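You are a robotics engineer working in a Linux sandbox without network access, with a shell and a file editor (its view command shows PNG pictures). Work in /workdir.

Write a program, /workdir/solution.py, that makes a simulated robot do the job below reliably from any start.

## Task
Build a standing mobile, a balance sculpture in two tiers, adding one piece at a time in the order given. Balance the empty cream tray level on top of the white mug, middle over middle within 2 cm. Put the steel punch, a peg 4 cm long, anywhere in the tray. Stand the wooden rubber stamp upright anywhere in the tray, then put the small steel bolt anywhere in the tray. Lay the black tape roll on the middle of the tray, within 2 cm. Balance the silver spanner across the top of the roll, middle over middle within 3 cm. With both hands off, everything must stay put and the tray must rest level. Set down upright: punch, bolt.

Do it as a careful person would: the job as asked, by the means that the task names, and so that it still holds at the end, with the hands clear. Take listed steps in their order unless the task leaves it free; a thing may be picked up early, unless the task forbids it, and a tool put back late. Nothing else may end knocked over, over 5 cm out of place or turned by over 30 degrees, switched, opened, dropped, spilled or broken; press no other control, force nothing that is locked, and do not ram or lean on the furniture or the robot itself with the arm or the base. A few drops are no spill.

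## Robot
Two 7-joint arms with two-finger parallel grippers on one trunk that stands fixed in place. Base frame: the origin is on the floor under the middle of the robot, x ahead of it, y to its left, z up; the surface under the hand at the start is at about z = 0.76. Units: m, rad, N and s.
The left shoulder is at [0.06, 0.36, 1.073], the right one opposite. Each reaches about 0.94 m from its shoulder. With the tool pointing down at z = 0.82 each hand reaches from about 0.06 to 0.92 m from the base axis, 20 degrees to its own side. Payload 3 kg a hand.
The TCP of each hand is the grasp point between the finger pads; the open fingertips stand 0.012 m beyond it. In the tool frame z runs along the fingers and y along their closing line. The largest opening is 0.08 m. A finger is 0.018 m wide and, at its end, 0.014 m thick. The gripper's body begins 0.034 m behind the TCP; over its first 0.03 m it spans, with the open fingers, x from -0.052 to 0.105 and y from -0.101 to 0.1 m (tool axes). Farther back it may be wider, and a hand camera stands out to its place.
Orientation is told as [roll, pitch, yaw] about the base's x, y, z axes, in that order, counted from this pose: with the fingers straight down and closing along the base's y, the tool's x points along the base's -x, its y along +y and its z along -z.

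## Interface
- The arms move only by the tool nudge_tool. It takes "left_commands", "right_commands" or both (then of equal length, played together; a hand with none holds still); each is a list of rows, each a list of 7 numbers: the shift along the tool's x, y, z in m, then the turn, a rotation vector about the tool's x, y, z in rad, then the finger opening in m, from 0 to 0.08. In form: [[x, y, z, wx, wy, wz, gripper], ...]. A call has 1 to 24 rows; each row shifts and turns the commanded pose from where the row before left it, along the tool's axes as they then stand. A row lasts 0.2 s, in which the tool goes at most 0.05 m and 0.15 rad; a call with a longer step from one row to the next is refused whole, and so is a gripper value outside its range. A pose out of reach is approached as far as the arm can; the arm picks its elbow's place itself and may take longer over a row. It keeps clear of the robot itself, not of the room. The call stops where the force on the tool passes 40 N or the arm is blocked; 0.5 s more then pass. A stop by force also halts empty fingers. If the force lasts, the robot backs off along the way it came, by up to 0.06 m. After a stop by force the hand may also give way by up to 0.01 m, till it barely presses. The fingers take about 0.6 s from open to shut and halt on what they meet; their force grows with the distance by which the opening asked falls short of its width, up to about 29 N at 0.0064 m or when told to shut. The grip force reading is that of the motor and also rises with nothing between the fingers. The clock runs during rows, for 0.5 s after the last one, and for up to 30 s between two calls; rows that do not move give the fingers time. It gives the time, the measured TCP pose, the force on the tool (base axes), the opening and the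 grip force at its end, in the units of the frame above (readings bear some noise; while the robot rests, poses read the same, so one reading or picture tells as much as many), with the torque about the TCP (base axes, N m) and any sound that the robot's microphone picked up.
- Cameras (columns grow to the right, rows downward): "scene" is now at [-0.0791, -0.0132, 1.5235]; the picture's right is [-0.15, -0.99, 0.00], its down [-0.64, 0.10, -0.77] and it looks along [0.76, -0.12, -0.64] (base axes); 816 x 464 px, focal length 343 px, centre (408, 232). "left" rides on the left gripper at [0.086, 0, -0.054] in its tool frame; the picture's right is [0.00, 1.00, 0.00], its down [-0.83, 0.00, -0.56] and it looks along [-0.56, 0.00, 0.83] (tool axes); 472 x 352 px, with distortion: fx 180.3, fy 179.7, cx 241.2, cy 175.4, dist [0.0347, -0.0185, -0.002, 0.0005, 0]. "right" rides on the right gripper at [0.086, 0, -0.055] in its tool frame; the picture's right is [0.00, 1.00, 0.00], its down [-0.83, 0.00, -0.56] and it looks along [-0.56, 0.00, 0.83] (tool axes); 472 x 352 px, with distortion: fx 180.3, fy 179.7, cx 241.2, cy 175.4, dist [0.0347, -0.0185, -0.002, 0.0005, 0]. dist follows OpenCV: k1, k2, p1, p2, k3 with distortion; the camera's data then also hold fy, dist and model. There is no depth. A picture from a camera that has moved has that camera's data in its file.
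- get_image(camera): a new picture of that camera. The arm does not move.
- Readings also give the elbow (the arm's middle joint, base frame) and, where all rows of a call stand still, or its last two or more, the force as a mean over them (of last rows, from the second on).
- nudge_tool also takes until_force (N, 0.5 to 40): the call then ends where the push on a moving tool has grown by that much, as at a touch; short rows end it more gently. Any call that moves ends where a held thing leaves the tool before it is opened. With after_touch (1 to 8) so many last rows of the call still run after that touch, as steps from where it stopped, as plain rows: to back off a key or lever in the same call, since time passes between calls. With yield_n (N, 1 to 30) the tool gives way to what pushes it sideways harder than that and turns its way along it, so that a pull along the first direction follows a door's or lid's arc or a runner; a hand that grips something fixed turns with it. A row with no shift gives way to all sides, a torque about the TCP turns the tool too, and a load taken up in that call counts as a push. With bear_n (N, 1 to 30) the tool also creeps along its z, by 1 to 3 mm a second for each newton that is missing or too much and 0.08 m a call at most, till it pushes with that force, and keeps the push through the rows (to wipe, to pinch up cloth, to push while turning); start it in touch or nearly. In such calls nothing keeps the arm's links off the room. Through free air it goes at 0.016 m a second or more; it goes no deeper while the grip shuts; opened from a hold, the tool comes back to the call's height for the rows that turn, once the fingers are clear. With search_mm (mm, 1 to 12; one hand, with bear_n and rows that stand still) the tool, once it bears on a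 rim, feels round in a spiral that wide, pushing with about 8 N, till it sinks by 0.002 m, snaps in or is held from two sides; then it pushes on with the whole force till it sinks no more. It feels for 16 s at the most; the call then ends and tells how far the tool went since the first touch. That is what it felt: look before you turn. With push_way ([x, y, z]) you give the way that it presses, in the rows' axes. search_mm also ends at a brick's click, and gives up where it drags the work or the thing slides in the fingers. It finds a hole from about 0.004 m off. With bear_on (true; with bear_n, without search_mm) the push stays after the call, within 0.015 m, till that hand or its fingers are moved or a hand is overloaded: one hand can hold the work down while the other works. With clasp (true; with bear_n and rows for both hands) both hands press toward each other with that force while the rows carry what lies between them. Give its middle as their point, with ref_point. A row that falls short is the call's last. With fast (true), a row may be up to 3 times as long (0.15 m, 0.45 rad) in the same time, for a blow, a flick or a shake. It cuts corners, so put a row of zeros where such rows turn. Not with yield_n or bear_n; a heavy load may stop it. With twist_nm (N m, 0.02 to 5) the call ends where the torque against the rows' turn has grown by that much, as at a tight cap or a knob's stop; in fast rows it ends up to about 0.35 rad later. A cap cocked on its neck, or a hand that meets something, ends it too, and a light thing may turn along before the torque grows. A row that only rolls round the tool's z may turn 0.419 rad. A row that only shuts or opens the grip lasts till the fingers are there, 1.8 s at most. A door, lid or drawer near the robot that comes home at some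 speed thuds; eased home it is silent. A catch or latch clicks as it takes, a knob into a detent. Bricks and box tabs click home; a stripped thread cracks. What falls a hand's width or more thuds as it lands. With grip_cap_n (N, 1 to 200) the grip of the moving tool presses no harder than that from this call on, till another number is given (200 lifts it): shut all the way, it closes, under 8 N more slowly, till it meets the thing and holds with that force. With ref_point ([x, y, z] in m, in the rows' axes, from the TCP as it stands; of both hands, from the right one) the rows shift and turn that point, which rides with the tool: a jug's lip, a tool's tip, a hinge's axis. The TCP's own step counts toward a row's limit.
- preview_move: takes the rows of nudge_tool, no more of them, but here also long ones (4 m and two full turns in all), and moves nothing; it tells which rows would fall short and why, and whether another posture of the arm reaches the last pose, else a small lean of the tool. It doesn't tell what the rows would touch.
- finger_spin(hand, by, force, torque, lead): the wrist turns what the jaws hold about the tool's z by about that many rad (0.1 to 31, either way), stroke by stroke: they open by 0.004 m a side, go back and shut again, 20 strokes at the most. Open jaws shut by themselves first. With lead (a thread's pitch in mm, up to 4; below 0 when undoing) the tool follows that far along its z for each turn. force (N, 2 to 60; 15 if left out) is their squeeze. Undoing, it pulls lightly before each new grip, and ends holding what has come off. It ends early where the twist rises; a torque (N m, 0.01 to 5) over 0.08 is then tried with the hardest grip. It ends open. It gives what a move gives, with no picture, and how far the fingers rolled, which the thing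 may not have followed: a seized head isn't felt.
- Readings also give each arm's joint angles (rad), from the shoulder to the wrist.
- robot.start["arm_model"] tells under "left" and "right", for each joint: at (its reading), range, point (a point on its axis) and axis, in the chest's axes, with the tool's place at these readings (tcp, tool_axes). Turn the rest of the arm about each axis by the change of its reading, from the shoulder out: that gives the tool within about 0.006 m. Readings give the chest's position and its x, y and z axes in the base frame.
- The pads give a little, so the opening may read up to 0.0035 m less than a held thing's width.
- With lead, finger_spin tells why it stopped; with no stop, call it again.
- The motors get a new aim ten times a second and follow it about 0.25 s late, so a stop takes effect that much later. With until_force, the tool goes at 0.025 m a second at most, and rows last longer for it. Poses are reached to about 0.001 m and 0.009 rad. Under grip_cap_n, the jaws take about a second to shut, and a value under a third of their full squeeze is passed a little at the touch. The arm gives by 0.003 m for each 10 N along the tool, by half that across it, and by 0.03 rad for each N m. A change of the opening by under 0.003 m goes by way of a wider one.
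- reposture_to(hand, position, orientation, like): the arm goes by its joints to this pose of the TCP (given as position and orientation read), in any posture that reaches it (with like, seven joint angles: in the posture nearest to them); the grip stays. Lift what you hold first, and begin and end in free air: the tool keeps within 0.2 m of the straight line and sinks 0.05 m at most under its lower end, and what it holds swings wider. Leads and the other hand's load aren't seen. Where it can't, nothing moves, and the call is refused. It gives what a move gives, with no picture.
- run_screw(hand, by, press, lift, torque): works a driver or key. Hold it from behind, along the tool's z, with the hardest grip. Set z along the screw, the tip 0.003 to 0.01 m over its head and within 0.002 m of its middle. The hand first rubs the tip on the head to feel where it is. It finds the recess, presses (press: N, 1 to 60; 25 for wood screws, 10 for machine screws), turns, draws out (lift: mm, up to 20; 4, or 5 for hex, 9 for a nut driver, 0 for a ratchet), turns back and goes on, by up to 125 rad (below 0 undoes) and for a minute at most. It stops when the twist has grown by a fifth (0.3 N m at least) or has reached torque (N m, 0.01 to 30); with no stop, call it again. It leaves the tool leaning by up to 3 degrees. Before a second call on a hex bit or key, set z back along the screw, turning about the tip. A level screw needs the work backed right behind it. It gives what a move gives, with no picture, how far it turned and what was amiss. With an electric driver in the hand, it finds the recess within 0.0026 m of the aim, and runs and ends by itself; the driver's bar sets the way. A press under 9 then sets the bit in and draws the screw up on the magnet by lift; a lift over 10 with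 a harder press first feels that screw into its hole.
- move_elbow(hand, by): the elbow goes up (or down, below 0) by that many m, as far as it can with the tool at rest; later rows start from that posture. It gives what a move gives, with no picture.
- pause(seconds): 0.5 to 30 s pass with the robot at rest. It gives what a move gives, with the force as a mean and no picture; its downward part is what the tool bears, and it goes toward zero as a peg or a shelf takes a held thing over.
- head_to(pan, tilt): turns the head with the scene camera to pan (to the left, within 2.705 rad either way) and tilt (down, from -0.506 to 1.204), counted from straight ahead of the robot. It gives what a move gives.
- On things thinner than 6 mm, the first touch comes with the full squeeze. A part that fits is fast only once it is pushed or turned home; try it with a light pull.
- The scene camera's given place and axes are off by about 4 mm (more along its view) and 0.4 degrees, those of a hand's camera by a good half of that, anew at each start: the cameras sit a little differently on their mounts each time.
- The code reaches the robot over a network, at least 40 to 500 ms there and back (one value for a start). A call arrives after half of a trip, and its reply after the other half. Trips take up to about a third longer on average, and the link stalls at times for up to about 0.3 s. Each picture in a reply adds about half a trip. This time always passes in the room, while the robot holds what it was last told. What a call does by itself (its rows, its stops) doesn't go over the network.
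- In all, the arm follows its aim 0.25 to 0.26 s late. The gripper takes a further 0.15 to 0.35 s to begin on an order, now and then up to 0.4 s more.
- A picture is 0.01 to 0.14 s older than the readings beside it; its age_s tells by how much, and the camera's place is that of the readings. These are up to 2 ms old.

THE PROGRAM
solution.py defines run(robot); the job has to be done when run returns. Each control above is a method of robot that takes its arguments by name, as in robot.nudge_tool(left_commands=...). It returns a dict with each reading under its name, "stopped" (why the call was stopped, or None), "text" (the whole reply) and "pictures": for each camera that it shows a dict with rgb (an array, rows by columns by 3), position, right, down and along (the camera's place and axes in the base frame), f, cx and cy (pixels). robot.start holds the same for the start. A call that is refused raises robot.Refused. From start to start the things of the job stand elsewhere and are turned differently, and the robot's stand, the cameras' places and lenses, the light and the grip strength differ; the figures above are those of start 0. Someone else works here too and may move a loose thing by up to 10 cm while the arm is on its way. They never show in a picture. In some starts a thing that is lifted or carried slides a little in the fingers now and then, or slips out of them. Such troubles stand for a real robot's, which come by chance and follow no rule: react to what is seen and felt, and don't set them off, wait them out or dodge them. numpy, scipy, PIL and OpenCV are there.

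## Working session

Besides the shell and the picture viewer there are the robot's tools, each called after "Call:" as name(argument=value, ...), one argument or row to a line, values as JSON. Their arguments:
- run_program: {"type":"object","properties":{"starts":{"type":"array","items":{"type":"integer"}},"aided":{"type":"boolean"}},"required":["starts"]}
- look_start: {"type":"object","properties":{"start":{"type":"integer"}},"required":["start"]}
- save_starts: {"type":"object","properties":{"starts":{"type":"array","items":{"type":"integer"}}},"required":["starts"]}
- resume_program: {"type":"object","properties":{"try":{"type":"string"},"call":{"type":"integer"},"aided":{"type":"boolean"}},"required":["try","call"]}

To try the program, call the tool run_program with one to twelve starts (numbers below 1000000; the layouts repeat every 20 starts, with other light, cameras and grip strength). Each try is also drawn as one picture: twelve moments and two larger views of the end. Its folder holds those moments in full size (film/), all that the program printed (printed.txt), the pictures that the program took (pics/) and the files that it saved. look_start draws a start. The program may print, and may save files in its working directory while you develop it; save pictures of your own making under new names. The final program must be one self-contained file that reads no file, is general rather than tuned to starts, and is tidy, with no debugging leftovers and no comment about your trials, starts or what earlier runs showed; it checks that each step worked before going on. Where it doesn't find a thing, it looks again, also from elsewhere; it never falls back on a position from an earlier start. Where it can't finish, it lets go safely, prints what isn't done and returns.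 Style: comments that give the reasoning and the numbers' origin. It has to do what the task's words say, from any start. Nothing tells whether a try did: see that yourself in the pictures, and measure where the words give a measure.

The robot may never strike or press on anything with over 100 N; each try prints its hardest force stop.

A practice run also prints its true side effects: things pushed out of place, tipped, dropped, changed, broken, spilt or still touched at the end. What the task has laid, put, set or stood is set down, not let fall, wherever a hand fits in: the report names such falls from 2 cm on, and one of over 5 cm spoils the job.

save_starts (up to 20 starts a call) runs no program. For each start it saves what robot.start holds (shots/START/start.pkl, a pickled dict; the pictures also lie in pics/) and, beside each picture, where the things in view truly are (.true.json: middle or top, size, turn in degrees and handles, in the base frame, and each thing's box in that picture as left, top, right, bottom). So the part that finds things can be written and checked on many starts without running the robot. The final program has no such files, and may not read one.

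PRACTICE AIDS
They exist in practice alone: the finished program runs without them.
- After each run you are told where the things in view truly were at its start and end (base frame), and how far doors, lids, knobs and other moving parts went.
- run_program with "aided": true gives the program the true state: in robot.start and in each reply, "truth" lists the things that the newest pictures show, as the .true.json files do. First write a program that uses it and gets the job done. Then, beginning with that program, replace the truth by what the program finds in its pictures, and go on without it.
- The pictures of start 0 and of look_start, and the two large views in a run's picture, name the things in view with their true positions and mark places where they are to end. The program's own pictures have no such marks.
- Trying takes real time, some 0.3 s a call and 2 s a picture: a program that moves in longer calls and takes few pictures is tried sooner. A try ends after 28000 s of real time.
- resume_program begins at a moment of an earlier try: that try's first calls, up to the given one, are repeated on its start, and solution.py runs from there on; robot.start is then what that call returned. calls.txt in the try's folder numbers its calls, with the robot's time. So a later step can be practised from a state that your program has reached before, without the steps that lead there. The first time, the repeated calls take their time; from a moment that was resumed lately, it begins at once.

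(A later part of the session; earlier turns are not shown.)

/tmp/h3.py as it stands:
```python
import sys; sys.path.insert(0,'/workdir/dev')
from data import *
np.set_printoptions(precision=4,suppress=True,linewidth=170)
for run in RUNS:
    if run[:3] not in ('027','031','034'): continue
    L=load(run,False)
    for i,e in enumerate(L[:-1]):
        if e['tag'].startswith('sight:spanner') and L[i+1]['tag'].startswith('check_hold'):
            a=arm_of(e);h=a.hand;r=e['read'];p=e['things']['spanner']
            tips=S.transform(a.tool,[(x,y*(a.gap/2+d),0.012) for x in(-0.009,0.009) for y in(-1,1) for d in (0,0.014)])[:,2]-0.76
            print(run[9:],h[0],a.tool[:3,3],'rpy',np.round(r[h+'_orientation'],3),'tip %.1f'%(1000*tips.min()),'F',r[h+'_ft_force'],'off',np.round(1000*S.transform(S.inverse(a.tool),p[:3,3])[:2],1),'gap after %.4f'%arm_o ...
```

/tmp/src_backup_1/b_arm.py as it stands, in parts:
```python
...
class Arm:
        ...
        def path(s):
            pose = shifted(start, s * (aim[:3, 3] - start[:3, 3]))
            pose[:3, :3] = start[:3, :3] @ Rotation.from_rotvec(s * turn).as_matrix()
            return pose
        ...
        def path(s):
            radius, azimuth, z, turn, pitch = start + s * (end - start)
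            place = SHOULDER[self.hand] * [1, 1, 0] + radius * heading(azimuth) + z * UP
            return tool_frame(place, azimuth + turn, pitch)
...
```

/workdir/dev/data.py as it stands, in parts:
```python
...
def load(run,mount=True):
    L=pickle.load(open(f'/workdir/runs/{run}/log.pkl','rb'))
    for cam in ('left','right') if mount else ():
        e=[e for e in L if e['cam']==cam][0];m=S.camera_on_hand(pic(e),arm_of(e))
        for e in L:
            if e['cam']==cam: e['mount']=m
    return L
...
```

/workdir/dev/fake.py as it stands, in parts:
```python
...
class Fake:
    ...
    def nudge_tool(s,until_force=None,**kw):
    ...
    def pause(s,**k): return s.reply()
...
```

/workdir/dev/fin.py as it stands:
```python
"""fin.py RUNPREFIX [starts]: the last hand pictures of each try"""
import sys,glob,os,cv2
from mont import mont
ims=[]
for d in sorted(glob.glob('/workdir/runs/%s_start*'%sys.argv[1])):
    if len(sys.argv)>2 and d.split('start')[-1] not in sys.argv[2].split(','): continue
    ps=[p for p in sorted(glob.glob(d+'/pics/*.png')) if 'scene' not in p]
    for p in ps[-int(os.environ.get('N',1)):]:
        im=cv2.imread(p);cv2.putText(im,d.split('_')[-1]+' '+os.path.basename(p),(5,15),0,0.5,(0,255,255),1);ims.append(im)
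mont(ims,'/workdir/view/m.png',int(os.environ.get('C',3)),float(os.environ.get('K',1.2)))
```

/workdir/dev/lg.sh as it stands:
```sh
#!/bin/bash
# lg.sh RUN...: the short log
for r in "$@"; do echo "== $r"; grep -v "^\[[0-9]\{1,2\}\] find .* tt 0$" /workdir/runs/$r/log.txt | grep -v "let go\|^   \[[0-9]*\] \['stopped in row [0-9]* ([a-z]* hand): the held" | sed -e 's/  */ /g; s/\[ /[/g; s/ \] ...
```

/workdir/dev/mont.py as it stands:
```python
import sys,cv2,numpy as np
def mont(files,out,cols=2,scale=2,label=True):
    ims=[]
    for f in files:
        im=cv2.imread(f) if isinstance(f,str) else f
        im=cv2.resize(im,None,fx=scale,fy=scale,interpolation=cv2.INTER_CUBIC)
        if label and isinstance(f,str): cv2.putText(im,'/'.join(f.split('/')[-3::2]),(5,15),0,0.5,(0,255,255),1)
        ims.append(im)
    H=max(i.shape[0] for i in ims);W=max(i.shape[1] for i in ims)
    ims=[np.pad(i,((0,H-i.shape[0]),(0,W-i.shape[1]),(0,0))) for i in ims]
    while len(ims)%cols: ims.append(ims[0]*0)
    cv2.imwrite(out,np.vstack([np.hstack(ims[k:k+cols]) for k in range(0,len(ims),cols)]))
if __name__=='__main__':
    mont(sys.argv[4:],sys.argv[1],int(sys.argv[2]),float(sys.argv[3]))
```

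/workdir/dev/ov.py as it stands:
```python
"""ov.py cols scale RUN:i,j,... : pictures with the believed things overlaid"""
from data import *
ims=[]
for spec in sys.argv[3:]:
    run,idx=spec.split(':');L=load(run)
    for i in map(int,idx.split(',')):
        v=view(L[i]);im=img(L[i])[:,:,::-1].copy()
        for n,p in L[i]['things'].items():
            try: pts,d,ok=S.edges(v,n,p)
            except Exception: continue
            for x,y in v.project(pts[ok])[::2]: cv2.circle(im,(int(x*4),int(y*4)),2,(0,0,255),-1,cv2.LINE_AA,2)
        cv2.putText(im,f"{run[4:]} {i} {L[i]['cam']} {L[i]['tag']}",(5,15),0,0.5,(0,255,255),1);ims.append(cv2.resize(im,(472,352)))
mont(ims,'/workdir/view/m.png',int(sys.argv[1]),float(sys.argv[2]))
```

Call:
run_program(
  starts=[188,189,190,191,192,193,194,195,196,197,198,199],
)

```text
start 188: the program ran to its end; ended at 553 s after 229 calls; force stops 0; side effects: none; picture: runs/036_start188/film.png
truly, at the start (base frame, m): sample tray middle [0.592, -0.466, 0.772], turned 90.0 degrees; mug middle [0.656, -0.307, 0.807], turned -9.0 degrees; spare punch middle [0.585, 0.134, 0.78], turned -86.0 degrees; sample tray top [0.592, -0.466, 0.764], turned 90.0 degrees; rubber stamp middle [0.586, 0.04, 0.795], turned -116.0 degrees; cover bolt middle [0.546, -0.036, 0.773], turned 40.0 degrees; duct tape middle [0.78, 0.089, 0.784], turned -179.0 degrees; spanner middle [0.622, 0.441, 0.764], turned 90.0 degrees; mouse shell middle [0.909, 0.308, 0.782], turned 62.0 degrees
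truly, at the end (base frame, m): sample tray middle [0.64, -0.304, 0.867], turned 90.0 degrees; mug middle [0.656, -0.307, 0.807], turned -9.0 degrees; rubber stamp middle [0.557, -0.305, 0.894], turned -90.0 degrees; duct tape middle [0.639, -0.303, 0.883], turned 105.0 degrees; spanner middle [0.638, -0.304, 0.909], turned 91.0 degrees
truly, parts that move: tally counter key slides from 0 (shut) to 7 (open) mm: -0 at the start, -0 to -0 on the way, -0 at the end; tally counter zeroing knob turns from 0 (shut) to 36000 (open) degrees: 0 at the start, 0 to 0 on the way, 0 at the end
LEFT [] cpu 145 troubles 1

start 189: the program ran to its end; ended at 1242 s after 542 calls; force stops 0; side effects: none; picture: runs/036_start189/film.png
truly, at the start (base frame, m): sample tray middle [0.586, -0.465, 0.772], turned 90.0 degrees; mug middle [0.534, -0.045, 0.807], turned 152.0 degrees; spare punch middle [0.66, 0.141, 0.78], turned -104.0 degrees; sample tray top [0.586, -0.465, 0.764], turned 90.0 degrees; rubber stamp middle [0.558, 0.169, 0.795], turned 78.0 degrees; cover bolt middle [0.592, 0.083, 0.773], turned 152.0 degrees; duct tape middle [0.859, 0.14, 0.784], turned -95.0 degrees; spanner middle [0.479, 0.314, 0.764], turned 90.0 degrees; mouse shell middle [0.84, -0.361, 0.774], turned -17.0 degrees; button insert middle [0.946, -0.303, 0.798], turned 172.0 degrees
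truly, at the end (base frame, m): sample tray middle [0.55, -0.052, 0.867], turned 59.0 degrees; spare punch middle [0.619, -0.093, 0.879], turned 69.0 degrees; sample tray top [0.55, -0.052, 0.859], turned 59.0 degrees; rubber stamp middle [0.48, -0.01, 0.894], turned 59.0 degrees; cover bolt middle [0.574, -0.131, 0.872], turned -131.0 degrees; duct tape middle [0.552, -0.052, 0.883], turned 132.0 degrees; spanner middle [0.551, -0.05, 0.909], turned 60.0 degrees; sponge middle [0.58, -0.9, 0.776]; degreaser spray trigger middle [0.585, -1.06, 0.94], turned to -0.0 degrees (shut 0.0, open 20.0)
truly, parts that move: tally counter key slides from 0 (shut) to 7 (open) mm: -0 at the start, -0 to -0 on the way, -0 at the end; tally counter zeroing knob turns from 0 (shut) to 36000 (open) degrees: 0 at the start, 0 to 0 on the way, 0 at the end; degreaser spray trigger turns from 0 (shut) to 20 (open) degrees: -0 at the start, -0 to -0 on the way, -0 at the end
LEFT [] cpu 294 troubles 8

start 190: the program ran to its end; ended at 519 s after 227 calls; force stops 0; side effects: none; picture: runs/036_start190/film.png
truly, at the start (base frame, m): sample tray middle [0.626, -0.38, 0.772], turned 90.0 degrees; mug middle [0.706, -0.161, 0.807], turned -83.0 degrees; spare punch middle [0.606, -0.098, 0.78], turned 136.0 degrees; sample tray top [0.626, -0.38, 0.764], turned 90.0 degrees; rubber stamp middle [0.673, 0.2, 0.795], turned 16.0 degrees; cover bolt middle [0.513, 0.089, 0.773], turned 52.0 degrees; duct tape middle [0.808, 0.093, 0.784], turned -93.0 degrees; spanner middle [0.703, 0.063, 0.764], turned 90.0 degrees
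truly, at the end (base frame, m): sample tray middle [0.704, -0.142, 0.867], turned 45.0 degrees; mug middle [0.706, -0.161, 0.807], turned -83.0 degrees; spare punch middle [0.648, -0.085, 0.879], turned -149.0 degrees; rubber stamp middle [0.763, -0.201, 0.894], turned 45.0 degrees; cover bolt middle [0.623, -0.139, 0.872], turned 52.0 degrees; duct tape middle [0.705, -0.141, 0.883], turned -123.0 degrees; spanner middle [0.704, -0.142, 0.909], turned 46.0 degrees
LEFT [] cpu 151 troubles 0

start 191: the program ran to its end; ended at 636 s after 305 calls; force stops 0; side effects: none; picture: runs/036_start191/film.png
truly, at the start (base frame, m): sample tray middle [0.559, -0.3, 0.772], turned 90.0 degrees; mug middle [0.576, -0.109, 0.807], turned 77.0 degrees; spare punch middle [0.52, 0.372, 0.78], turned 20.0 degrees; sample tray top [0.559, -0.3, 0.764], turned 90.0 degrees; rubber stamp middle [0.465, 0.336, 0.795], turned -6.0 degrees; cover bolt middle [0.447, 0.073, 0.773], turned -69.0 degrees; duct tape middle [0.795, -0.012, 0.784], turned -4.0 degrees; spanner middle [0.665, 0.165, 0.764], turned 90.0 degrees; mouse shell middle [0.84, -0.361, 0.774], turned -17.0 degrees; button insert middle [0.946, -0.303, 0.798], turned 172.0 degrees; button insert middle [0.951, -0.226, 0.768], turned -2.0 degrees; button insert middle [0.956, -0.254, 0.78], turned 133.0 degrees; button insert middle [0.948, -0.288, 0.773], turned -106.0 degrees; button insert middle [0.962, -0.222, 0.771], turned -179.0 degrees; button insert middle [0.959, -0.258, 0.775], turned 56.0 degrees
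truly, at the end (base frame, m): sample tray middle [0.573, -0.129, 0.867], turned 60.0 degrees; spare punch middle [0.502, -0.089, 0.879], turned 65.0 degrees; rubber stamp middle [0.639, -0.17, 0.894], turned -120.0 degrees; cover bolt middle [0.549, -0.049, 0.872], turned -114.0 degrees; duct tape middle [0.571, -0.13, 0.883], turned 91.0 degrees; spanner middle [0.571, -0.127, 0.909], turned 60.0 degrees; sponge middle [0.58, -0.9, 0.776]; degreaser spray trigger middle [0.586, -1.06, 0.94], turned to -0.0 degrees (shut 0.0, open 20.0)
truly, parts that move: tally counter key slides from 0 (shut) to 7 (open) mm: -0 at the start, -0 to -0 on the way, -0 at the end; degreaser spray trigger turns from 0 (shut) to 20 (open) degrees: -0 at the start, -0 to -0 on the way, -0 at the end
LEFT [] cpu 143 troubles 3

start 192: the program ran to its end; ended at 502 s after 210 calls; force stops 0; side effects: none; picture: runs/036_start192/film.png
truly, at the start (base frame, m): sample tray middle [0.667, -0.354, 0.772], turned 90.0 degrees; mug middle [0.553, -0.098, 0.807], turned 22.0 degrees; spare punch middle [0.661, 0.241, 0.78], turned -179.0 degrees; sample tray top [0.667, -0.354, 0.764], turned 90.0 degrees; rubber stamp middle [0.625, 0.023, 0.795], turned 150.0 degrees; cover bolt middle [0.503, 0.04, 0.773], turned 165.0 degrees; duct tape middle [0.868, 0.161, 0.784], turned -90.0 degrees; spanner middle [0.632, 0.403, 0.764], turned 90.0 degrees; mouse shell middle [0.89, -0.361, 0.774], turned -17.0 degrees; button insert middle [0.996, -0.303, 0.798], turned 172.0 degrees; button insert middle [1.006, -0.254, 0.78], turned 133.0 degrees; button insert middle [0.998, -0.288, 0.773], turned -106.0 degrees; button insert middle [1.001, -0.226, 0.768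], turned -2.0 degrees; button insert middle [1.009, -0.258, 0.775], turned 56.0 degrees; button insert middle [1.008, -0.324, 0.787], turned -24.0 degrees; button insert middle [1.012, -0.222, 0.771], turned -179.0 degrees
truly, at the end (base frame, m): sample tray middle [0.536, -0.105, 0.867], turned 60.0 degrees; spare punch middle [0.466, -0.064, 0.879], turned -179.0 degrees; rubber stamp middle [0.605, -0.145, 0.894], turned -120.0 degrees; cover bolt middle [0.457, -0.123, 0.872], turned 179.0 degrees; duct tape middle [0.537, -0.103, 0.883], turned -165.0 degrees; spanner middle [0.537, -0.101, 0.909], turned 61.0 degrees
truly, parts that move: tally counter zeroing knob turns from 0 (shut) to 36000 (open) degrees: 0 at the start, 0 to 0 on the way, 0 at the end
LEFT [] cpu 146 troubles 0

start 193: the program ran to its end; ended at 449 s after 198 calls; force stops 0; side effects: none; picture: runs/036_start193/film.png
truly, at the start (base frame, m): sample tray middle [0.556, -0.467, 0.772], turned 90.0 degrees; mug middle [0.532, -0.068, 0.807], turned 128.0 degrees; spare punch middle [0.606, 0.276, 0.78], turned 14.0 degrees; sample tray top [0.556, -0.467, 0.764], turned 90.0 degrees; rubber stamp middle [0.537, 0.22, 0.795], turned -102.0 degrees; cover bolt middle [0.595, 0.193, 0.773], turned -16.0 degrees; duct tape middle [0.841, 0.079, 0.784], turned -1.0 degrees; spanner middle [0.685, 0.395, 0.764], turned 90.0 degrees; mouse shell middle [0.84, -0.361, 0.774], turned -17.0 degrees; mouse shell middle [0.909, 0.358, 0.782], turned 62.0 degrees
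truly, at the end (base frame, m): sample tray middle [0.545, -0.081, 0.867], turned 60.0 degrees; spare punch middle [0.477, -0.038, 0.879], turned 119.0 degrees; rubber stamp middle [0.615, -0.12, 0.894], turned -120.0 degrees; cover bolt middle [0.466, -0.099, 0.872], turned -16.0 degrees; duct tape middle [0.547, -0.079, 0.883], turned -61.0 degrees; spanner middle [0.548, -0.077, 0.909], turned 61.0 degrees; sponge middle [0.58, -0.9, 0.776]; degreaser spray trigger middle [0.586, -1.06, 0.94], turned to -0.0 degrees (shut 0.0, open 20.0)
truly, parts that move: tally counter key slides from 0 (shut) to 7 (open) mm: -0 at the start, -0 to -0 on the way, -0 at the end; tally counter zeroing knob turns from 0 (shut) to 36000 (open) degrees: 0 at the start, 0 to 0 on the way, 0 at the end; degreaser spray trigger turns from 0 (shut) to 20 (open) degrees: -0 at the start, -0 to -0 on the way, -0 at the end
LEFT [] cpu 124 troubles 0

start 194: the program ran to its end; ended at 621 s after 266 calls; force stops 1, the hardest at 40 N; side effects: none; picture: runs/036_start194/film.png
truly, at the start (base frame, m): sample tray middle [0.543, -0.473, 0.772], turned 90.0 degrees; mug middle [0.591, -0.223, 0.807], turned 173.0 degrees; spare punch middle [0.494, -0.075, 0.78], turned -120.0 degrees; sample tray top [0.543, -0.473, 0.764], turned 90.0 degrees; rubber stamp middle [0.554, -0.047, 0.795], turned -78.0 degrees; cover bolt middle [0.619, 0.146, 0.773], turned 12.0 degrees; duct tape middle [0.717, 0.056, 0.784], turned 180.0 degrees; spanner middle [0.554, 0.382, 0.764], turned 90.0 degrees; mouse shell middle [0.909, 0.308, 0.782], turned 62.0 degrees; mouse shell middle [0.84, -0.411, 0.774], turned -17.0 degrees
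truly, at the end (base frame, m): sample tray middle [0.61, -0.224, 0.867], turned 91.0 degrees; mug middle [0.591, -0.223, 0.807], turned 173.0 degrees; spare punch middle [0.53, -0.225, 0.879], turned 75.0 degrees; rubber stamp middle [0.692, -0.224, 0.894], turned -90.0 degrees; cover bolt middle [0.551, -0.168, 0.872], turned -19.0 degrees; duct tape middle [0.611, -0.225, 0.883], turned -180.0 degrees; spanner middle [0.61, -0.229, 0.909], turned -89.0 degrees
LEFT [] cpu 161 troubles 1

start 195: the program ran to its end; ended at 736 s after 345 calls; force stops 0; side effects: none; picture: runs/036_start195/film.png
truly, at the start (base frame, m): sample tray middle [0.63, -0.456, 0.772], turned 90.0 degrees; mug middle [0.672, -0.124, 0.807], turned 103.0 degrees; spare punch middle [0.479, -0.003, 0.78], turned -10.0 degrees; sample tray top [0.63, -0.456, 0.764], turned 90.0 degrees; rubber stamp middle [0.653, 0.262, 0.795], turned -145.0 degrees; cover bolt middle [0.636, 0.104, 0.773], turned -33.0 degrees; duct tape middle [0.828, 0.08, 0.784], turned -93.0 degrees; spanner middle [0.517, 0.345, 0.764], turned 90.0 degrees
truly, at the end (base frame, m): sample tray middle [0.677, -0.14, 0.867], turned 90.0 degrees; mug middle [0.672, -0.124, 0.807], turned 103.0 degrees; spare punch middle [0.595, -0.139, 0.879], turned -10.0 degrees; rubber stamp middle [0.758, -0.14, 0.894], turned 89.0 degrees; cover bolt middle [0.618, -0.083, 0.872], turned 117.0 degrees; duct tape middle [0.678, -0.139, 0.883], turned -137.0 degrees; spanner middle [0.677, -0.139, 0.909], turned 91.0 degrees; sponge middle [0.58, -0.9, 0.776]
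truly, parts that move: tally counter zeroing knob turns from 0 (shut) to 36000 (open) degrees: 0 at the start, 0 to 0 on the way, 0 at the end; tally counter key slides from 0 (shut) to 7 (open) mm: -0 at the start, -0 to -0 on the way, -0 at the end
LEFT [] cpu 195 troubles 4

start 196: the program ran to its end; ended at 502 s after 222 calls; force stops 0; side effects: none; picture: runs/036_start196/film.png
truly, at the start (base frame, m): sample tray middle [0.046, -0.807, 0.772], turned 45.0 degrees; mug middle [0.389, -0.533, 0.807], turned -64.0 degrees; spare punch middle [0.48, -0.291, 0.78], turned -116.0 degrees; sample tray top [0.046, -0.807, 0.764], turned 45.0 degrees; rubber stamp middle [0.656, -0.365, 0.795], turned 46.0 degrees; cover bolt middle [0.513, -0.499, 0.773], turned -74.0 degrees; duct tape middle [0.673, -0.646, 0.786], turned 41.0 degrees; spanner middle [0.742, -0.153, 0.764], turned 45.0 degrees; counting dish middle [0.191, -1.054, 0.781], turned 45.0 degrees; mouse shell middle [0.339, -0.92, 0.774], turned -62.0 degrees
truly, at the end (base frame, m): sample tray middle [0.382, -0.516, 0.867], turned 150.0 degrees; mug middle [0.389, -0.533, 0.807], turned -64.0 degrees; spare punch middle [0.422, -0.446, 0.879], turned 169.0 degrees; sample tray top [0.382, -0.516, 0.859], turned 150.0 degrees; rubber stamp middle [0.341, -0.588, 0.894], turned -30.0 degrees; cover bolt middle [0.46, -0.491, 0.872], turned 121.0 degrees; duct tape middle [0.382, -0.514, 0.883], turned -21.0 degrees; spanner middle [0.382, -0.513, 0.909], turned -29.0 degrees; mouse shell middle [0.339, -0.92, 0.774], turned -62.0 degrees; button insert middle [0.454, -0.954, 0.798], turned 127.0 degrees; button insert middle [0.451, -0.96, 0.792], turned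 116.0 degrees; button insert middle [0.495, -0.927, 0.78], turned 88.0 degrees; button insert middle [0.466, -0.945, 0.773], turned -151.0 degrees; button insert middle [0.448, -0.977, 0.787], turned -69.0 degrees; button insert middle [0.495, -0.932, 0.775], turned 11.0 degrees; button insert middle [0.512, -0.903, 0.768], turned -47.0 degrees
truly, parts that move: tally counter key slides from 0 (shut) to 7 (open) mm: -0 at the start, -0 to -0 on the way, -0 at the end; press ram slides from 0 (shut) to 31 (open) mm: 0 at the start, 0 to 0 on the way, 0 at the end
LEFT [] cpu 131 troubles 2

start 197: the program ran to its end; ended at 560 s after 240 calls; force stops 0; side effects: none; picture: runs/036_start197/film.png
truly, at the start (base frame, m): sample tray middle [0.523, -0.363, 0.772], turned 90.0 degrees; mug middle [0.624, -0.028, 0.807], turned -15.0 degrees; spare punch middle [0.535, 0.261, 0.78], turned -78.0 degrees; sample tray top [0.523, -0.363, 0.764], turned 90.0 degrees; rubber stamp middle [0.488, -0.009, 0.795], turned 89.0 degrees; cover bolt middle [0.475, 0.194, 0.773], turned 105.0 degrees; duct tape middle [0.742, 0.109, 0.784], turned 179.0 degrees; spanner middle [0.407, 0.061, 0.764], turned 90.0 degrees; mouse shell middle [0.79, -0.411, 0.774], turned -17.0 degrees; button insert middle [0.896, -0.353, 0.798], turned 172.0 degrees; button insert middle [0.898, -0.36, 0.792], turned 161.0 degrees; button insert middle [0.905, -0.305, 0.78], turned 133.0 degrees; button insert middle [0.901, -0.276, 0.768], turned -2.0 degrees; button insert middle [0.898, -0.338, 0.773], turned -106.0 degrees; button insert middle [0.909, -0.309, 0.775], turned 56.0 degrees; button insert middle [0.912, -0.272, 0.771], turned -179.0 degrees
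truly, at the end (base frame, m): sample tray middle [0.608, -0.022, 0.867], turned 75.0 degrees; mug middle [0.624, -0.028, 0.807], turned -15.0 degrees; spare punch middle [0.684, -0.043, 0.879], turned -78.0 degrees; rubber stamp middle [0.527, -0.001, 0.894], turned 76.0 degrees; cover bolt middle [0.682, 0.015, 0.872], turned 104.0 degrees; duct tape middle [0.608, -0.024, 0.883], turned -48.0 degrees; spanner middle [0.607, -0.023, 0.909], turned 76.0 degrees; sponge middle [0.53, -0.95, 0.776]
truly, parts that move: press ram slides from 0 (shut) to 31 (open) mm: 0 at the start, 0 to 0 on the way, 0 at the end
LEFT [] cpu 145 troubles 0

start 198: the program ran to its end; ended at 572 s after 213 calls; force stops 0; side effects: none; picture: runs/036_start198/film.png
truly, at the start (base frame, m): sample tray middle [0.539, -0.319, 0.772], turned 90.0 degrees; mug middle [0.505, -0.141, 0.807], turned 169.0 degrees; spare punch middle [0.553, 0.129, 0.78], turned -129.0 degrees; sample tray top [0.539, -0.319, 0.764], turned 90.0 degrees; rubber stamp middle [0.628, 0.106, 0.795], turned 115.0 degrees; cover bolt middle [0.523, -0.01, 0.773], turned -59.0 degrees; duct tape middle [0.805, 0.19, 0.784], turned -90.0 degrees; spanner middle [0.477, 0.163, 0.764], turned 90.0 degrees; mouse shell middle [0.84, -0.361, 0.774], turned -17.0 degrees; button insert middle [0.946, -0.303, 0.798], turned 172.0 degrees; button insert middle [0.955, -0.255, 0.78], turned 133.0 degrees; button insert middle [0.951, -0.226, 0.768], turned -2.0 degrees; button insert middle [0.948, -0.288, 0.773], turned -106.0 degrees; button insert middle [0.959, -0.259, 0.775], turned 56.0 degrees; button insert middle [0.962, -0.222, 0.771], turned -179.0 degrees; button insert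 middle [0.958, -0.324, 0.787], turned -24.0 degrees
truly, at the end (base frame, m): sample tray middle [0.524, -0.143, 0.867], turned 76.0 degrees; spare punch middle [0.446, -0.124, 0.879], turned -128.0 degrees; sample tray top [0.524, -0.143, 0.859], turned 76.0 degrees; rubber stamp middle [0.604, -0.164, 0.894], turned 74.0 degrees; cover bolt middle [0.453, -0.184, 0.872], turned -90.0 degrees; duct tape middle [0.525, -0.143, 0.883], turned -90.0 degrees; spanner middle [0.522, -0.144, 0.909], turned 76.0 degrees; sponge middle [0.58, -0.9, 0.776]; degreaser spray trigger middle [0.585, -1.06, 0.94], turned to -0.0 degrees (shut 0.0, open 20.0)
truly, parts that move: degreaser spray trigger turns from 0 (shut) to 20 (open) degrees: -0 at the start, -0 to -0 on the way, -0 at the end
LEFT [] cpu 135 troubles 0

start 199: the program ran to its end; ended at 519 s after 225 calls; force stops 0; side effects: none; picture: runs/036_start199/film.png
truly, at the start (base frame, m): sample tray middle [0.577, -0.428, 0.772], turned 90.0 degrees; mug middle [0.478, -0.093, 0.807], turned 83.0 degrees; spare punch middle [0.681, 0.02, 0.78], turned -176.0 degrees; sample tray top [0.577, -0.428, 0.764], turned 90.0 degrees; rubber stamp middle [0.475, 0.337, 0.795], turned -42.0 degrees; cover bolt middle [0.535, 0.055, 0.773], turned 110.0 degrees; duct tape middle [0.877, 0.082, 0.784], turned -5.0 degrees; spanner middle [0.483, 0.485, 0.764], turned 90.0 degrees; mouse shell middle [0.909, 0.358, 0.782], turned 62.0 degrees
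truly, at the end (base frame, m): sample tray middle [0.478, -0.11, 0.867], turned 60.0 degrees; spare punch middle [0.546, -0.151, 0.879], turned 155.0 degrees; sample tray top [0.478, -0.11, 0.859], turned 60.0 degrees; rubber stamp middle [0.405, -0.071, 0.894], turned -119.0 degrees; cover bolt middle [0.501, -0.19, 0.872], turned 110.0 degrees; duct tape middle [0.48, -0.112, 0.883], turned -81.0 degrees; spanner middle [0.479, -0.112, 0.909], turned 61.0 degrees; sponge middle [0.58, -0.9, 0.776]; degreaser spray trigger middle [0.586, -1.06, 0.94], turned to -0.0 degrees (shut 0.0, open 20.0)
truly, parts that move: tally counter key slides from 0 (shut) to 7 (open) mm: -0 at the start, -0 to -0 on the way, -0 at the end; tally counter zeroing knob turns from 0 (shut) to 36000 (open) degrees: 0 at the start, 0 to 0 on the way, 0 at the end; degreaser spray trigger turns from 0 (shut) to 20 (open) degrees: -0 at the start, -0 to -0 on the way, -0 at the end
LEFT [] cpu 129 troubles 0
```

```bash
cd /workdir; W=135 dev/lg.sh 036_start194 | tail -22; W=135 dev/lg.sh 036_start189; W=125 dev/lg.sh 036_start191 036_start195 036_start196 036_start188 | grep -A2 '^!\|==' | grep -v "^--\|find tray pics 9\|find mug pics 10"; cd dev; python fin.py 036 188,189,194
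```

```text
[53] take tray right 0.034 pick [0.543 -0.566 0.779] yaw -0 -> [0.609 -0.318 0.874] yaw -0
[76] set_down tray pics 29-29 
[76] take punch right 0.026 pick [0.51 0.081 0.788] yaw 60 -> [0.531 -0.224 0.887] yaw -0
[99] set_down punch pics 36-36 
[99] take stamp left 0.031 pick [0.555 -0.046 0.815] yaw -95 -> [0.54 0.02 0.815] yaw -60
[121] set_down stamp pics 42-42 
[121] take stamp right 0.034 pick [0.54 0.021 0.815] yaw 45 -> [0.693 -0.224 0.914] yaw 0
[148] set_down stamp pics 49-49 
[148] take bolt left 0.023 pick [0.618 0.146 0.781] yaw -45 -> [0.551 -0.168 0.88] yaw -75
[176] set_down bolt pics 56-56 
[176] take roll right 0.027 pick [0.693 0.015 0.794] yaw 150 -> [0.587 -0.266 0.893] yaw 150
[201] set_down roll pics 62-62 
[201] take spanner left 0.030 pick [0.555 0.383 0.773] yaw -90 -> [0.54 0.2 0.773] yaw -90
 [211] ['stopped in row 1 (left hand): the force on the tool passed its limit a']
! the fingers didn't close on the spanner as they should.
 [212] pic 65 hand at [0.554 0.38 0.773]
[215] find spanner pics 66-66 
[215] take spanner left 0.029 pick [0.555 0.382 0.773] yaw 90 -> [0.54 0.2 0.773] yaw -90
[240] set_down spanner pics 72-72 
[240] take spanner right 0.016 pick [0.54 0.199 0.773] yaw 90 -> [0.611 -0.226 0.917] yaw 90
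[263] set_down spanner pics 79-79 
LEFT [] cpu 161
== 036_start189
[15] find tray pics 9-9 
[17] find mug pics 10-10 
[20] find roll pics 11-11 
[22] find stamp pics 12-12 
[24] find spanner pics 13-13 
[26] find punch pics 14-14 
[28] find bolt pics 15-15 
[28] take bolt left 0.019 pick [0.592 0.083 0.781] yaw -105 pitch 0.25 -> [0.66 0.29 0.781] yaw -30 pitch 0.25
[51] set_down bolt pics 21-21 
[53] take tray right 0.033 pick [0.588 -0.558 0.779] yaw 0 -> [0.505 -0.134 0.874] yaw -30
[84] set_down tray pics 29-29 
[84] take punch left 0.022 pick [0.661 0.141 0.788] yaw 150 -> [0.619 -0.093 0.887] yaw -30
 [103] ['heard: thud', 'stopped in row 14 (left hand): the held thing left the tool; the comma']
! the punch slipped out of the hand.
 [103] pic 33 hand at [0.659 0.082 0.879]
[109] find punch pics 34-35 
[109] take punch left 0.019 pick [0.66 0.106 0.788] yaw 30 pitch 0.65 -> [0.66 0.14 0.788] yaw 30 pitch 0.65
[135] set_down punch pics 41-41 
[135] take punch left 0.022 pick [0.66 0.139 0.788] yaw 150 -> [0.619 -0.093 0.887] yaw -30
 [149] ['heard: thud', 'stopped in row 13 (left hand): the held thing left the tool; the comma']
! the punch slipped out of the hand.
 [149] pic 45 hand at [0.655 0.083 0.874]
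[152] find stamp pics 46-46 
[158] find punch pics 47-48 
[158] take punch left 0.020 pick [0.658 0.107 0.788] yaw 30 pitch 0.65 -> [0.66 0.14 0.788] yaw 30 pitch 0.65
[181] set_down punch pics 54-54 
[181] take punch left 0.022 pick [0.66 0.14 0.788] yaw 150 -> [0.619 -0.093 0.887] yaw -30
! the punch slipped out of the hand.
 [196] pic 58 hand at [0.658 0.139 0.874]
[199] find stamp pics 59-59 
[206] find punch pics 60-62 
[206] take punch left 0.003 pick [0.644 0.1 0.776] yaw 41 pitch 0.85 -> [0.78 0.388 0.776] yaw -119 pitch 0.85
! the left hand fell short of its aim.
 [225] pic 66 hand at [0.664 0.128 0.855]
[225] put_down punch
[235] set_down punch pics 69-69 unsure {'punch', 'stamp'}
[239] find stamp pics 70-70 
[246] find punch pics 71-73 
[246] take punch left 0.002 pick [0.659 0.162 0.776] yaw 67 pitch 0.65 -> [0.78 0.328 0.776] yaw -90 pitch 0.65
! the punch slipped out of the hand.
 [265] pic 77 hand at [0.658 0.163 0.806]
[269] find stamp pics 78-78 
[276] find punch pics 79-81 
[282] find bolt pics 82-83 
[282] take punch left 0.029 pick [0.661 0.153 0.773] yaw 156 -> [0.775 0.35 0.773] yaw -0
[311] set_down punch pics 89-89 
[311] take punch left 0.016 pick [0.778 0.358 0.776] yaw -92 pitch -0.55 -> [0.779 0.325 0.789] yaw 105 pitch 1.07
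! the punch isn't where it was.
 [316] pic 91 hand at [0.778 0.362 0.81]
[322] find punch pics 92-93 
[322] take punch left 0.019 pick [0.78 0.358 0.776] yaw 90 pitch 0.85 -> [0.777 0.321 0.79] yaw -30 pitch -0.59
[352] set_down punch pics 99-99 
[352] take punch left 0.024 pick [0.781 0.32 0.788] yaw -30 -> [0.619 -0.093 0.887] yaw -30
! the punch slipped out of the hand.
 [368] pic 103 hand at [0.76 0.185 0.816]
[371] find roll pics 104-104 
[378] find punch pics 105-107 
[378] take punch left 0.024 pick [0.775 0.276 0.788] yaw -30 -> [0.619 -0.093 0.887] yaw -30
! the punch slipped out of the hand.
 [389] pic 110 hand at [0.776 0.275 0.816]
[396] find punch pics 111-112 
[402] find bolt pics 113-114 
[402] take punch left 0.024 pick [0.773 0.274 0.788] yaw -30 -> [0.619 -0.093 0.887] yaw -30
[429] set_down punch pics 121-121 
[429] take stamp left 0.031 pick [0.559 0.17 0.815] yaw -89 -> [0.479 -0.012 0.914] yaw -105
[453] set_down stamp pics 128-128 
[453] take bolt left 0.023 pick [0.658 0.291 0.781] yaw -120 -> [0.574 -0.132 0.88] yaw -120
[479] set_down bolt pics 135-135 
[479] take roll left 0.025 pick [0.813 0.151 0.794] yaw 75 -> [0.592 -0.029 0.893] yaw -60
[502] set_down roll pics 141-141 
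[502] take spanner left 0.014 pick [0.481 0.314 0.773] yaw -90 -> [0.552 -0.053 0.917] yaw -120
[529] set_down spanner pics 148-148 
[534] find punch pics 149-150 
[539] find bolt pics 151-152 
LEFT [] cpu 294
== 036_start191
! the tray slipped out of the hand.
 [44] pic 20 hand at [0.558 -0.393 0.859]
[48] find tray pics 21-21 
! the tray isn't where it was.
 [57] pic 24 hand at [0.555 -0.41 0.812]
[60] find tray pics 25-25 
! the roll slipped out of the hand.
 [244] pic 70 hand at [0.749 -0.001 0.876]
[246] find roll pics 71-71 
== 036_start195
! the bolt has slid in the fingers.
 [159] pic 48 hand at [0.634 0.003 0.923]
[159] put_down bolt
! the bolt slipped out of the hand.
 [163] pic 50 hand at [0.63 0.078 0.802]
[171] find bolt pics 51-53 
! the bolt has slid in the fingers.
 [187] pic 57 hand at [0.614 0.112 0.798]
[187] put_down bolt
! the bolt slipped out of the hand.
 [222] pic 66 hand at [0.631 0.007 0.922]
[224] find tray pics 67-67 
== 036_start196
[13] find tray pics 8-8 
[15] find mug pics 9-9 
! the spanner slipped out of the hand.
 [183] pic 59 hand at [0.643 -0.29 0.79]
[186] find spanner pics 60-60 
! the spanner slipped out of the hand.
 [196] pic 63 hand at [0.716 -0.208 0.89]
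[198] find spanner pics 64-64 
== 036_start188
! the roll has slid in the fingers.
 [134] pic 48 hand at [0.738 0.064 0.824]
[134] put_down roll
```

View /workdir/view/m.png

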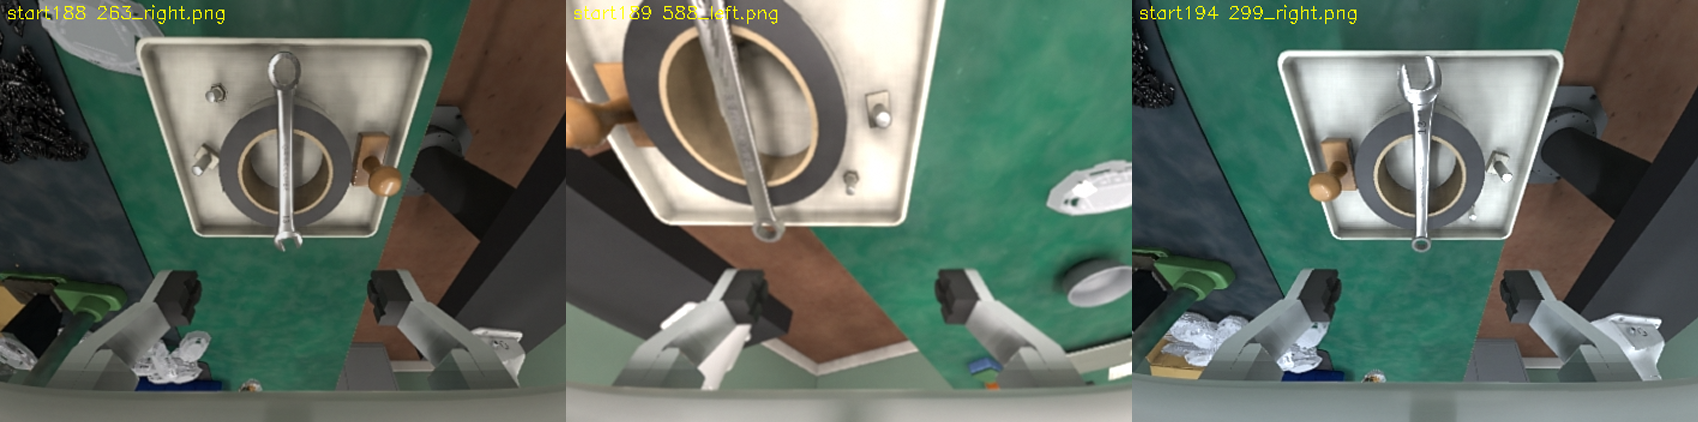

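```bash
cd /workdir/dev; export OMP_NUM_THREADS=1; sed -i "s/('027','031','034')/('035','036')/" /tmp/h3.py; python /tmp/h3.py | cut -c1-130; sed -n '203,213p' ../runs/036_start194/calls.txt; ls ../runs/028_start149 ../runs/030_start149; cat ../runs/028_start149/printed.txt | cut -c1-200 | head -20; python ov.py 3 1.2 036_start194:64,65,66
```

```text
176 r [ 0.8252 -0.1739  0.7755] rpy [ 0.003 -0.3    0.832] tip 1.3 F [0.4, 0.3, -0.1] off [ 4.6 -0.6] gap after 0.0125 
176 r [ 0.8088 -0.1894  0.773 ] rpy [ 0.001 -0.004 -0.01 ] tip 0.9 F [0.0, -0.1, 0.1] off [ 0.2 -0.7] gap after 0.0125 
177 l [0.4083 0.0607 0.7736] rpy [-0.002  0.002 -1.576] tip 1.5 F [-0.6, 0.5, 0.4] off [-0.7 -0.8] gap after 0.0123 
177 l [0.6615 0.35   0.7729] rpy [ 0.002  0.002 -0.778] tip 0.8 F [0.2, 0.2, 0.0] off [0.5 0. ] gap after 0.0123 
178 r [0.4781 0.1629 0.7733] rpy [0.005 0.001 1.557] tip 1.1 F [-0.8, -0.3, 0.4] off [-1.1  0.2] gap after 0.0125 
179 l [0.4837 0.4846 0.773 ] rpy [ 0.003 -0.002 -1.573] tip 0.9 F [0.6, 0.7, 0.1] off [-0.4 -0.1] gap after 0.0127 
180 l [0.5038 0.3818 0.7745] rpy [-0.002  0.004 -1.584] tip 2.4 F [0.5, 0.9, -1.0] off [-2.1 -0.1] gap after 0.0128 
181 l [0.661  0.4566 0.7743] rpy [ 0.002  0.004 -1.571] tip 2.2 F [-0.2, 0.3, -0.2] off [-0.  -0.5] gap after 0.0126 
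182 l [0.5915 0.438  0.7729] rpy [-0.002 -0.002 -1.574] tip 0.8 F [0.5, -0.6, 0.4] off [0.5 0.1] gap after 0.0127 
183 r [0.5318 0.1591 0.7738] rpy [-0.009  0.002  1.562] tip 1.5 F [-0.4, 0.5, -0.6] off [-0.1  0.3] gap after 0.0126 
184 l [0.5951 0.4876 0.7739] rpy [ 0.005  0.002 -1.583] tip 1.7 F [-0.3, 0.7, -0.4] off [-0.6  0.3] gap after 0.0125 
185 l [0.5477 0.3805 0.7729] rpy [-0.003  0.003 -1.574] tip 0.8 F [0.4, 0.6, -1.2] off [ 0.1 -0.2] gap after 0.0124 
186 l [0.5605 0.3526 0.7738] rpy [ 0.     0.    -1.567] tip 1.8 F [0.6, -0.2, 0.3] off [-1.4 -0.2] gap after 0.0125 
187 l [0.4877 0.3683 0.7729] rpy [ 0.    -0.003 -1.578] tip 0.9 F [0.5, -0.8, 0.2] off [ 0.  -0.3] gap after 0.0126 
187 r [0.5409 0.203  0.773 ] rpy [0.    0.    1.569] tip 1.0 F [-0.1, -0.2, -0.3] off [0.4 0.6] gap after 0.0125 
188 l [0.6223 0.4398 0.7734] rpy [-0.005  0.    -1.574] tip 1.2 F [-0.7, -0.3, 0.0] off [0.5 0.1] gap after 0.0126 
188 r [0.5395 0.2332 0.7741] rpy [0.002 0.002 1.578] tip 2.0 F [-0.5, 0.7, -0.7] off [ 0.6 -0.3] gap after 0.0129 
189 l [0.4795 0.3123 0.7732] rpy [ 0.005  0.    -1.58 ] tip 1.0 F [-0.6, 0.4, -0.4] off [ 0.2 -0.3] gap after 0.0127 
190 l [0.7036 0.0608 0.7755] rpy [ 0.004 -0.299 -1.583] tip 1.3 F [0.3, 0.2, 0.1] off [4.9 0.1] gap after 0.0128 
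190 r [0.6327 0.1422 0.7732] rpy [-0.002  0.     0.78 ] tip 1.1 F [1.1, 0.5, -0.1] off [-0.1  0.2] gap after 0.0127 
191 l [0.6657 0.1634 0.7729] rpy [ 0.003 -0.004 -1.576] tip 0.8 F [0.0, -0.2, -0.1] off [-0.3 -0.1] gap after 0.0124 
192 l [0.633  0.4001 0.773 ] rpy [ 0.003  0.003 -1.569] tip 0.9 F [-0.2, 0.3, 0.2] off [ 1.  -0.5] gap after 0.0127 
193 l [0.6844 0.3942 0.7735] rpy [-0.003 -0.004 -1.574] tip 1.4 F [0.7, -0.1, -0.4] off [-0.6  0.9] gap after 0.0124 
194 l [0.5551 0.3834 0.7736] rpy [-0.005  0.004  1.562] tip 1.4 F [-0.1, -0.5, -0.1] off [0.1 0.8] gap after 0.0124 <<<<
194 r [0.5391 0.2001 0.7732] rpy [ 0.005 -0.003  1.562] tip 1.0 F [-1.1, -0.7, -1.3] off [-1.1 -0.8] gap after 0.0124 <<<<
195 l [0.518  0.3418 0.7728] rpy [-0.002  0.005 -1.578] tip 0.7 F [0.5, 0.4, 0.2] off [ 1.8 -0.3] gap after 0.0123 
195 r [0.5401 0.2008 0.7733] rpy [-0.004 -0.002  1.567] tip 1.2 F [-0.2, 0.6, 0.4] off [-1.1 -0.3] gap after 0.0128 
196 r [ 0.7425 -0.153   0.7737] rpy [-0.003  0.004  0.78 ] tip 1.6 F [-0.2, -0.4, 0.0] off [-0.7 -0.4] gap after 0.0124 
196 r [ 0.7196 -0.2053  0.7736] rpy [-0.004 -0.004  0.433] tip 1.4 F [0.2, 0.0, -0.3] off [-0.2 -0.5] gap after 0.0123 
197 l [0.4078 0.0585 0.7734] rpy [-0.005 -0.002 -1.578] tip 1.2 F [0.0, -0.6, -0.6] off [ 1.2 -0.2] gap after 0.0122 
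197 l [0.5107 0.4697 0.7731] rpy [ 0.002  0.004 -1.568] tip 1.0 F [0.1, 0.2, -0.2] off [-0.9  0. ] gap after 0.0124 
198 r [0.4772 0.165  0.7732] rpy [0.002 0.003 1.555] tip 1.1 F [-0.3, -0.2, -0.7] off [ 0.8 -0.7] gap after 0.0124 
199 l [0.4834 0.4833 0.773 ] rpy [ 0.005  0.    -1.578] tip 0.8 F [0.5, 0.5, -0.3] off [0.7 0. ] gap after 0.0128 
203 480.2 s nudge_tool
204 485.5 s nudge_tool
205 485.6 s get_image
206 487.9 s nudge_tool
207 488.0 s get_image
208 490.1 s nudge_tool
209 492.9 s nudge_tool
210 493.0 s get_image
211 494.5 s nudge_tool
212 495.5 s nudge_tool
213 499.0 s nudge_tool
../runs/028_start149:
calls.txt
film
film.png
pics
printed.txt
solution.py

../runs/030_start149:
calls.txt
film
film.png
pics
printed.txt
solution.py
{'left_position': [0.4789, 0.3129, 0.7743], 'left_orientation': [0.009, 0.0, -1.576], 'left_ft_force': [-0.6, 0.3, 0.3], 'left_moment': [0.03, 0.01, 0.0], 'left_finger_gap': 0.0355, 'left_grip_force':
time: 409.5
left_position: [0.479, 0.3128, 0.7745]
left_orientation: [0.009, 0.0, -1.581]
left_ft_force: [-0.2, 0.6, -0.6]
left_mean force: [0.09, 0.1, -0.01]
left_moment: [0.03, -0.05, 0.0]
left_finger_gap: 0.0123
left_grip_force: 38.2
left_joint angles: [-0.024, 0.34, 0.096, 2.621, -0.19, 0.175, -1.328]
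left_elbow: [0.2418, 0.3546, 1.3447]
right_position: [0.3026, -0.7392, 1.0724]
right_orientation: [-0.003, 0.002, -1.002]
right_ft_force: [0.2, 0.6, 0.5]
right_mean force: [-0.03, 0.02, 0.16]
right_moment: [-0.01, -0.01, -0.02]
right_finger_gap: 0.0797
right_grip_force: 0.1
right_joint angles: [-0.073, -0.454, -0.853, 2.368, -0.38, 1.115, 0.304]
right_elbow: [-0.0332, -0.4144, 1.3818]
```

View /workdir/view/m.png

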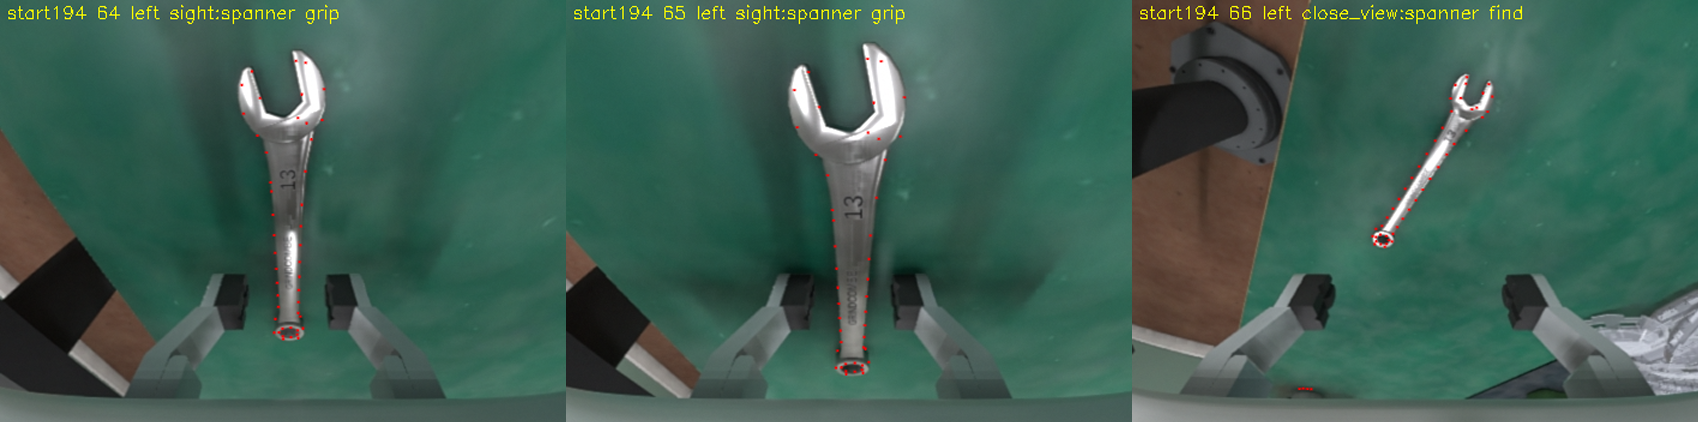

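```bash
cd /workdir/dev; export OMP_NUM_THREADS=1; cat > /tmp/h6.py <<'EOF'
import sys; sys.path.insert(0,'/workdir/dev')
from data import *
for run,i in (('036_start194',65),('027_start149',59),('034_start174',69)):
    L=load(run,False);e=L[i];h=e['cam'];r=e['read'];print(run,e['tag'],{k[len(h)+1:]:v for k,v in r.items() if k.startswith(h)})
EOF
python /tmp/h6.py; cat > /tmp/probe.py <<'EOF'
def run(robot):
    keys=lambda r:{k[5:]:v for k,v in r.items() if k.startswith('left') and 'joint' not in k and 'elbow' not in k}
    print(keys(robot.start))
    r=robot.nudge_tool(left_commands=[[0,0,0,0,0,0,0.0]]*2,grip_cap_n=200)
    print(r['stopped']);print(keys(r))
    r=robot.pause(seconds=0.5);print(keys(r))
EOF
cp /tmp/probe.py /workdir/solution.py
```

```text
036_start194 sight:spanner grip {'position': [0.5544, 0.38, 0.7731], 'orientation': [0.005, 0.0, -1.571], 'ft_force': [0.4, 1.7, 0.1], 'moment': [-0.04, -0.01, -0.03], 'finger_gap': 0.0361, 'grip_force': 0.1, 'joint angles': [0.136, 0.459, -0.143, 2.381, 0.213, 0.307, -1.768], 'elbow': [0.2711, 0.3422, 1.3219], "joints allow a turn about the tool's z of": [2.793, -4.538]}
027_start149 sight:spanner grip {'position': [0.4783, 0.3134, 0.7729], 'orientation': [0.007, -0.003, -1.578], 'ft_force': [-0.9, -0.1, -0.4], 'moment': [-0.01, 0.01, 0.04], 'finger_gap': 0.0368, 'grip_force': 0.0, 'joint angles': [-0.033, 0.346, 0.103, 2.623, -0.187, 0.173, -1.33], 'elbow': [0.2407, 0.356, 1.3441], "joints allow a turn about the tool's z of": [2.967, -4.363]}
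034_start174 sight:spanner grip {'position': [0.57, 0.2318, 0.7724], 'orientation': [0.0, 0.0, 1.567], 'ft_force': [-0.1, 0.6, 2.7], 'moment': [0.0, 0.02, 0.01], 'finger_gap': 0.0362, 'grip_force': 0.1, 'joint angles': [0.702, 1.218, 0.293, 0.927, -0.321, 1.035, -0.592], 'elbow': [0.2895, -0.1326, 1.1078], "joints allow a turn about the tool's z of": [2.793, -3.142]}
```

Call:
resume_program(
  try="runs/036_start194",
  call=210,
)

```text
start 194: the program ran to its end; ended at 494 s after 2 calls; force stops 0; side effects: spanner is still touched; picture: runs/037_start194/film.png
truly, at the start (base frame, m): sample tray middle [0.543, -0.473, 0.772], turned 90.0 degrees; mug middle [0.591, -0.223, 0.807], turned 173.0 degrees; spare punch middle [0.494, -0.075, 0.78], turned -120.0 degrees; sample tray top [0.543, -0.473, 0.764], turned 90.0 degrees; rubber stamp middle [0.554, -0.047, 0.795], turned -78.0 degrees; cover bolt middle [0.619, 0.146, 0.773], turned 12.0 degrees; duct tape middle [0.717, 0.056, 0.784], turned 180.0 degrees; spanner middle [0.554, 0.382, 0.764], turned 90.0 degrees; mouse shell middle [0.909, 0.308, 0.782], turned 62.0 degrees; mouse shell middle [0.84, -0.411, 0.774], turned -17.0 degrees
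truly, at the end (base frame, m): sample tray middle [0.612, -0.226, 0.867], turned 90.0 degrees; mug middle [0.591, -0.223, 0.807], turned 173.0 degrees; spare punch middle [0.532, -0.227, 0.879], turned 76.0 degrees; rubber stamp middle [0.692, -0.222, 0.894], turned -90.0 degrees; cover bolt middle [0.546, -0.172, 0.872], turned -17.0 degrees; duct tape middle [0.611, -0.227, 0.883], turned 178.0 degrees; spanner middle [0.552, 0.383, 0.764], turned 90.0 degrees; scorched mouse shell middle [0.78, 0.65, 0.774], turned 62.0 degrees; mouse shell middle [0.909, 0.308, 0.782], turned 62.0 degrees; mouse shell middle [0.961, 0.394, 0.774], turned 91.0 degrees; mouse shell middle [0.968, 0.389, 0.793], turned 107.0 degrees
{'position': [0.5525, 0.377, 0.7724], 'orientation': [0.0, -0.009, -1.579], 'ft_force': [0.4, -1.0, 0.2], 'moment': [-0.01, -0.06, 0.02], 'finger_gap': 0.0359, 'grip_force': 0.1}
None
{'position': [0.5524, 0.3778, 0.7723], 'orientation': [0.0, -0.009, -1.579], 'ft_force': [-0.9, -0.5, 2.4], 'mean force': [-0.33, -0.94, 2.66], 'moment': [-0.01, -0.01, -0.01], 'finger_gap': 0.0124, 'grip_force': 34.7}
{'position': [0.5525, 0.3779, 0.7723], 'orientation': [0.0, -0.009, -1.581], 'ft_force': [0.3, -0.9, 3.0], 'mean force': [-0.21, -0.67, 3.0], 'moment': [-0.02, -0.02, 0.02], 'finger_gap': 0.0124, 'grip_force': 35.5}
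```

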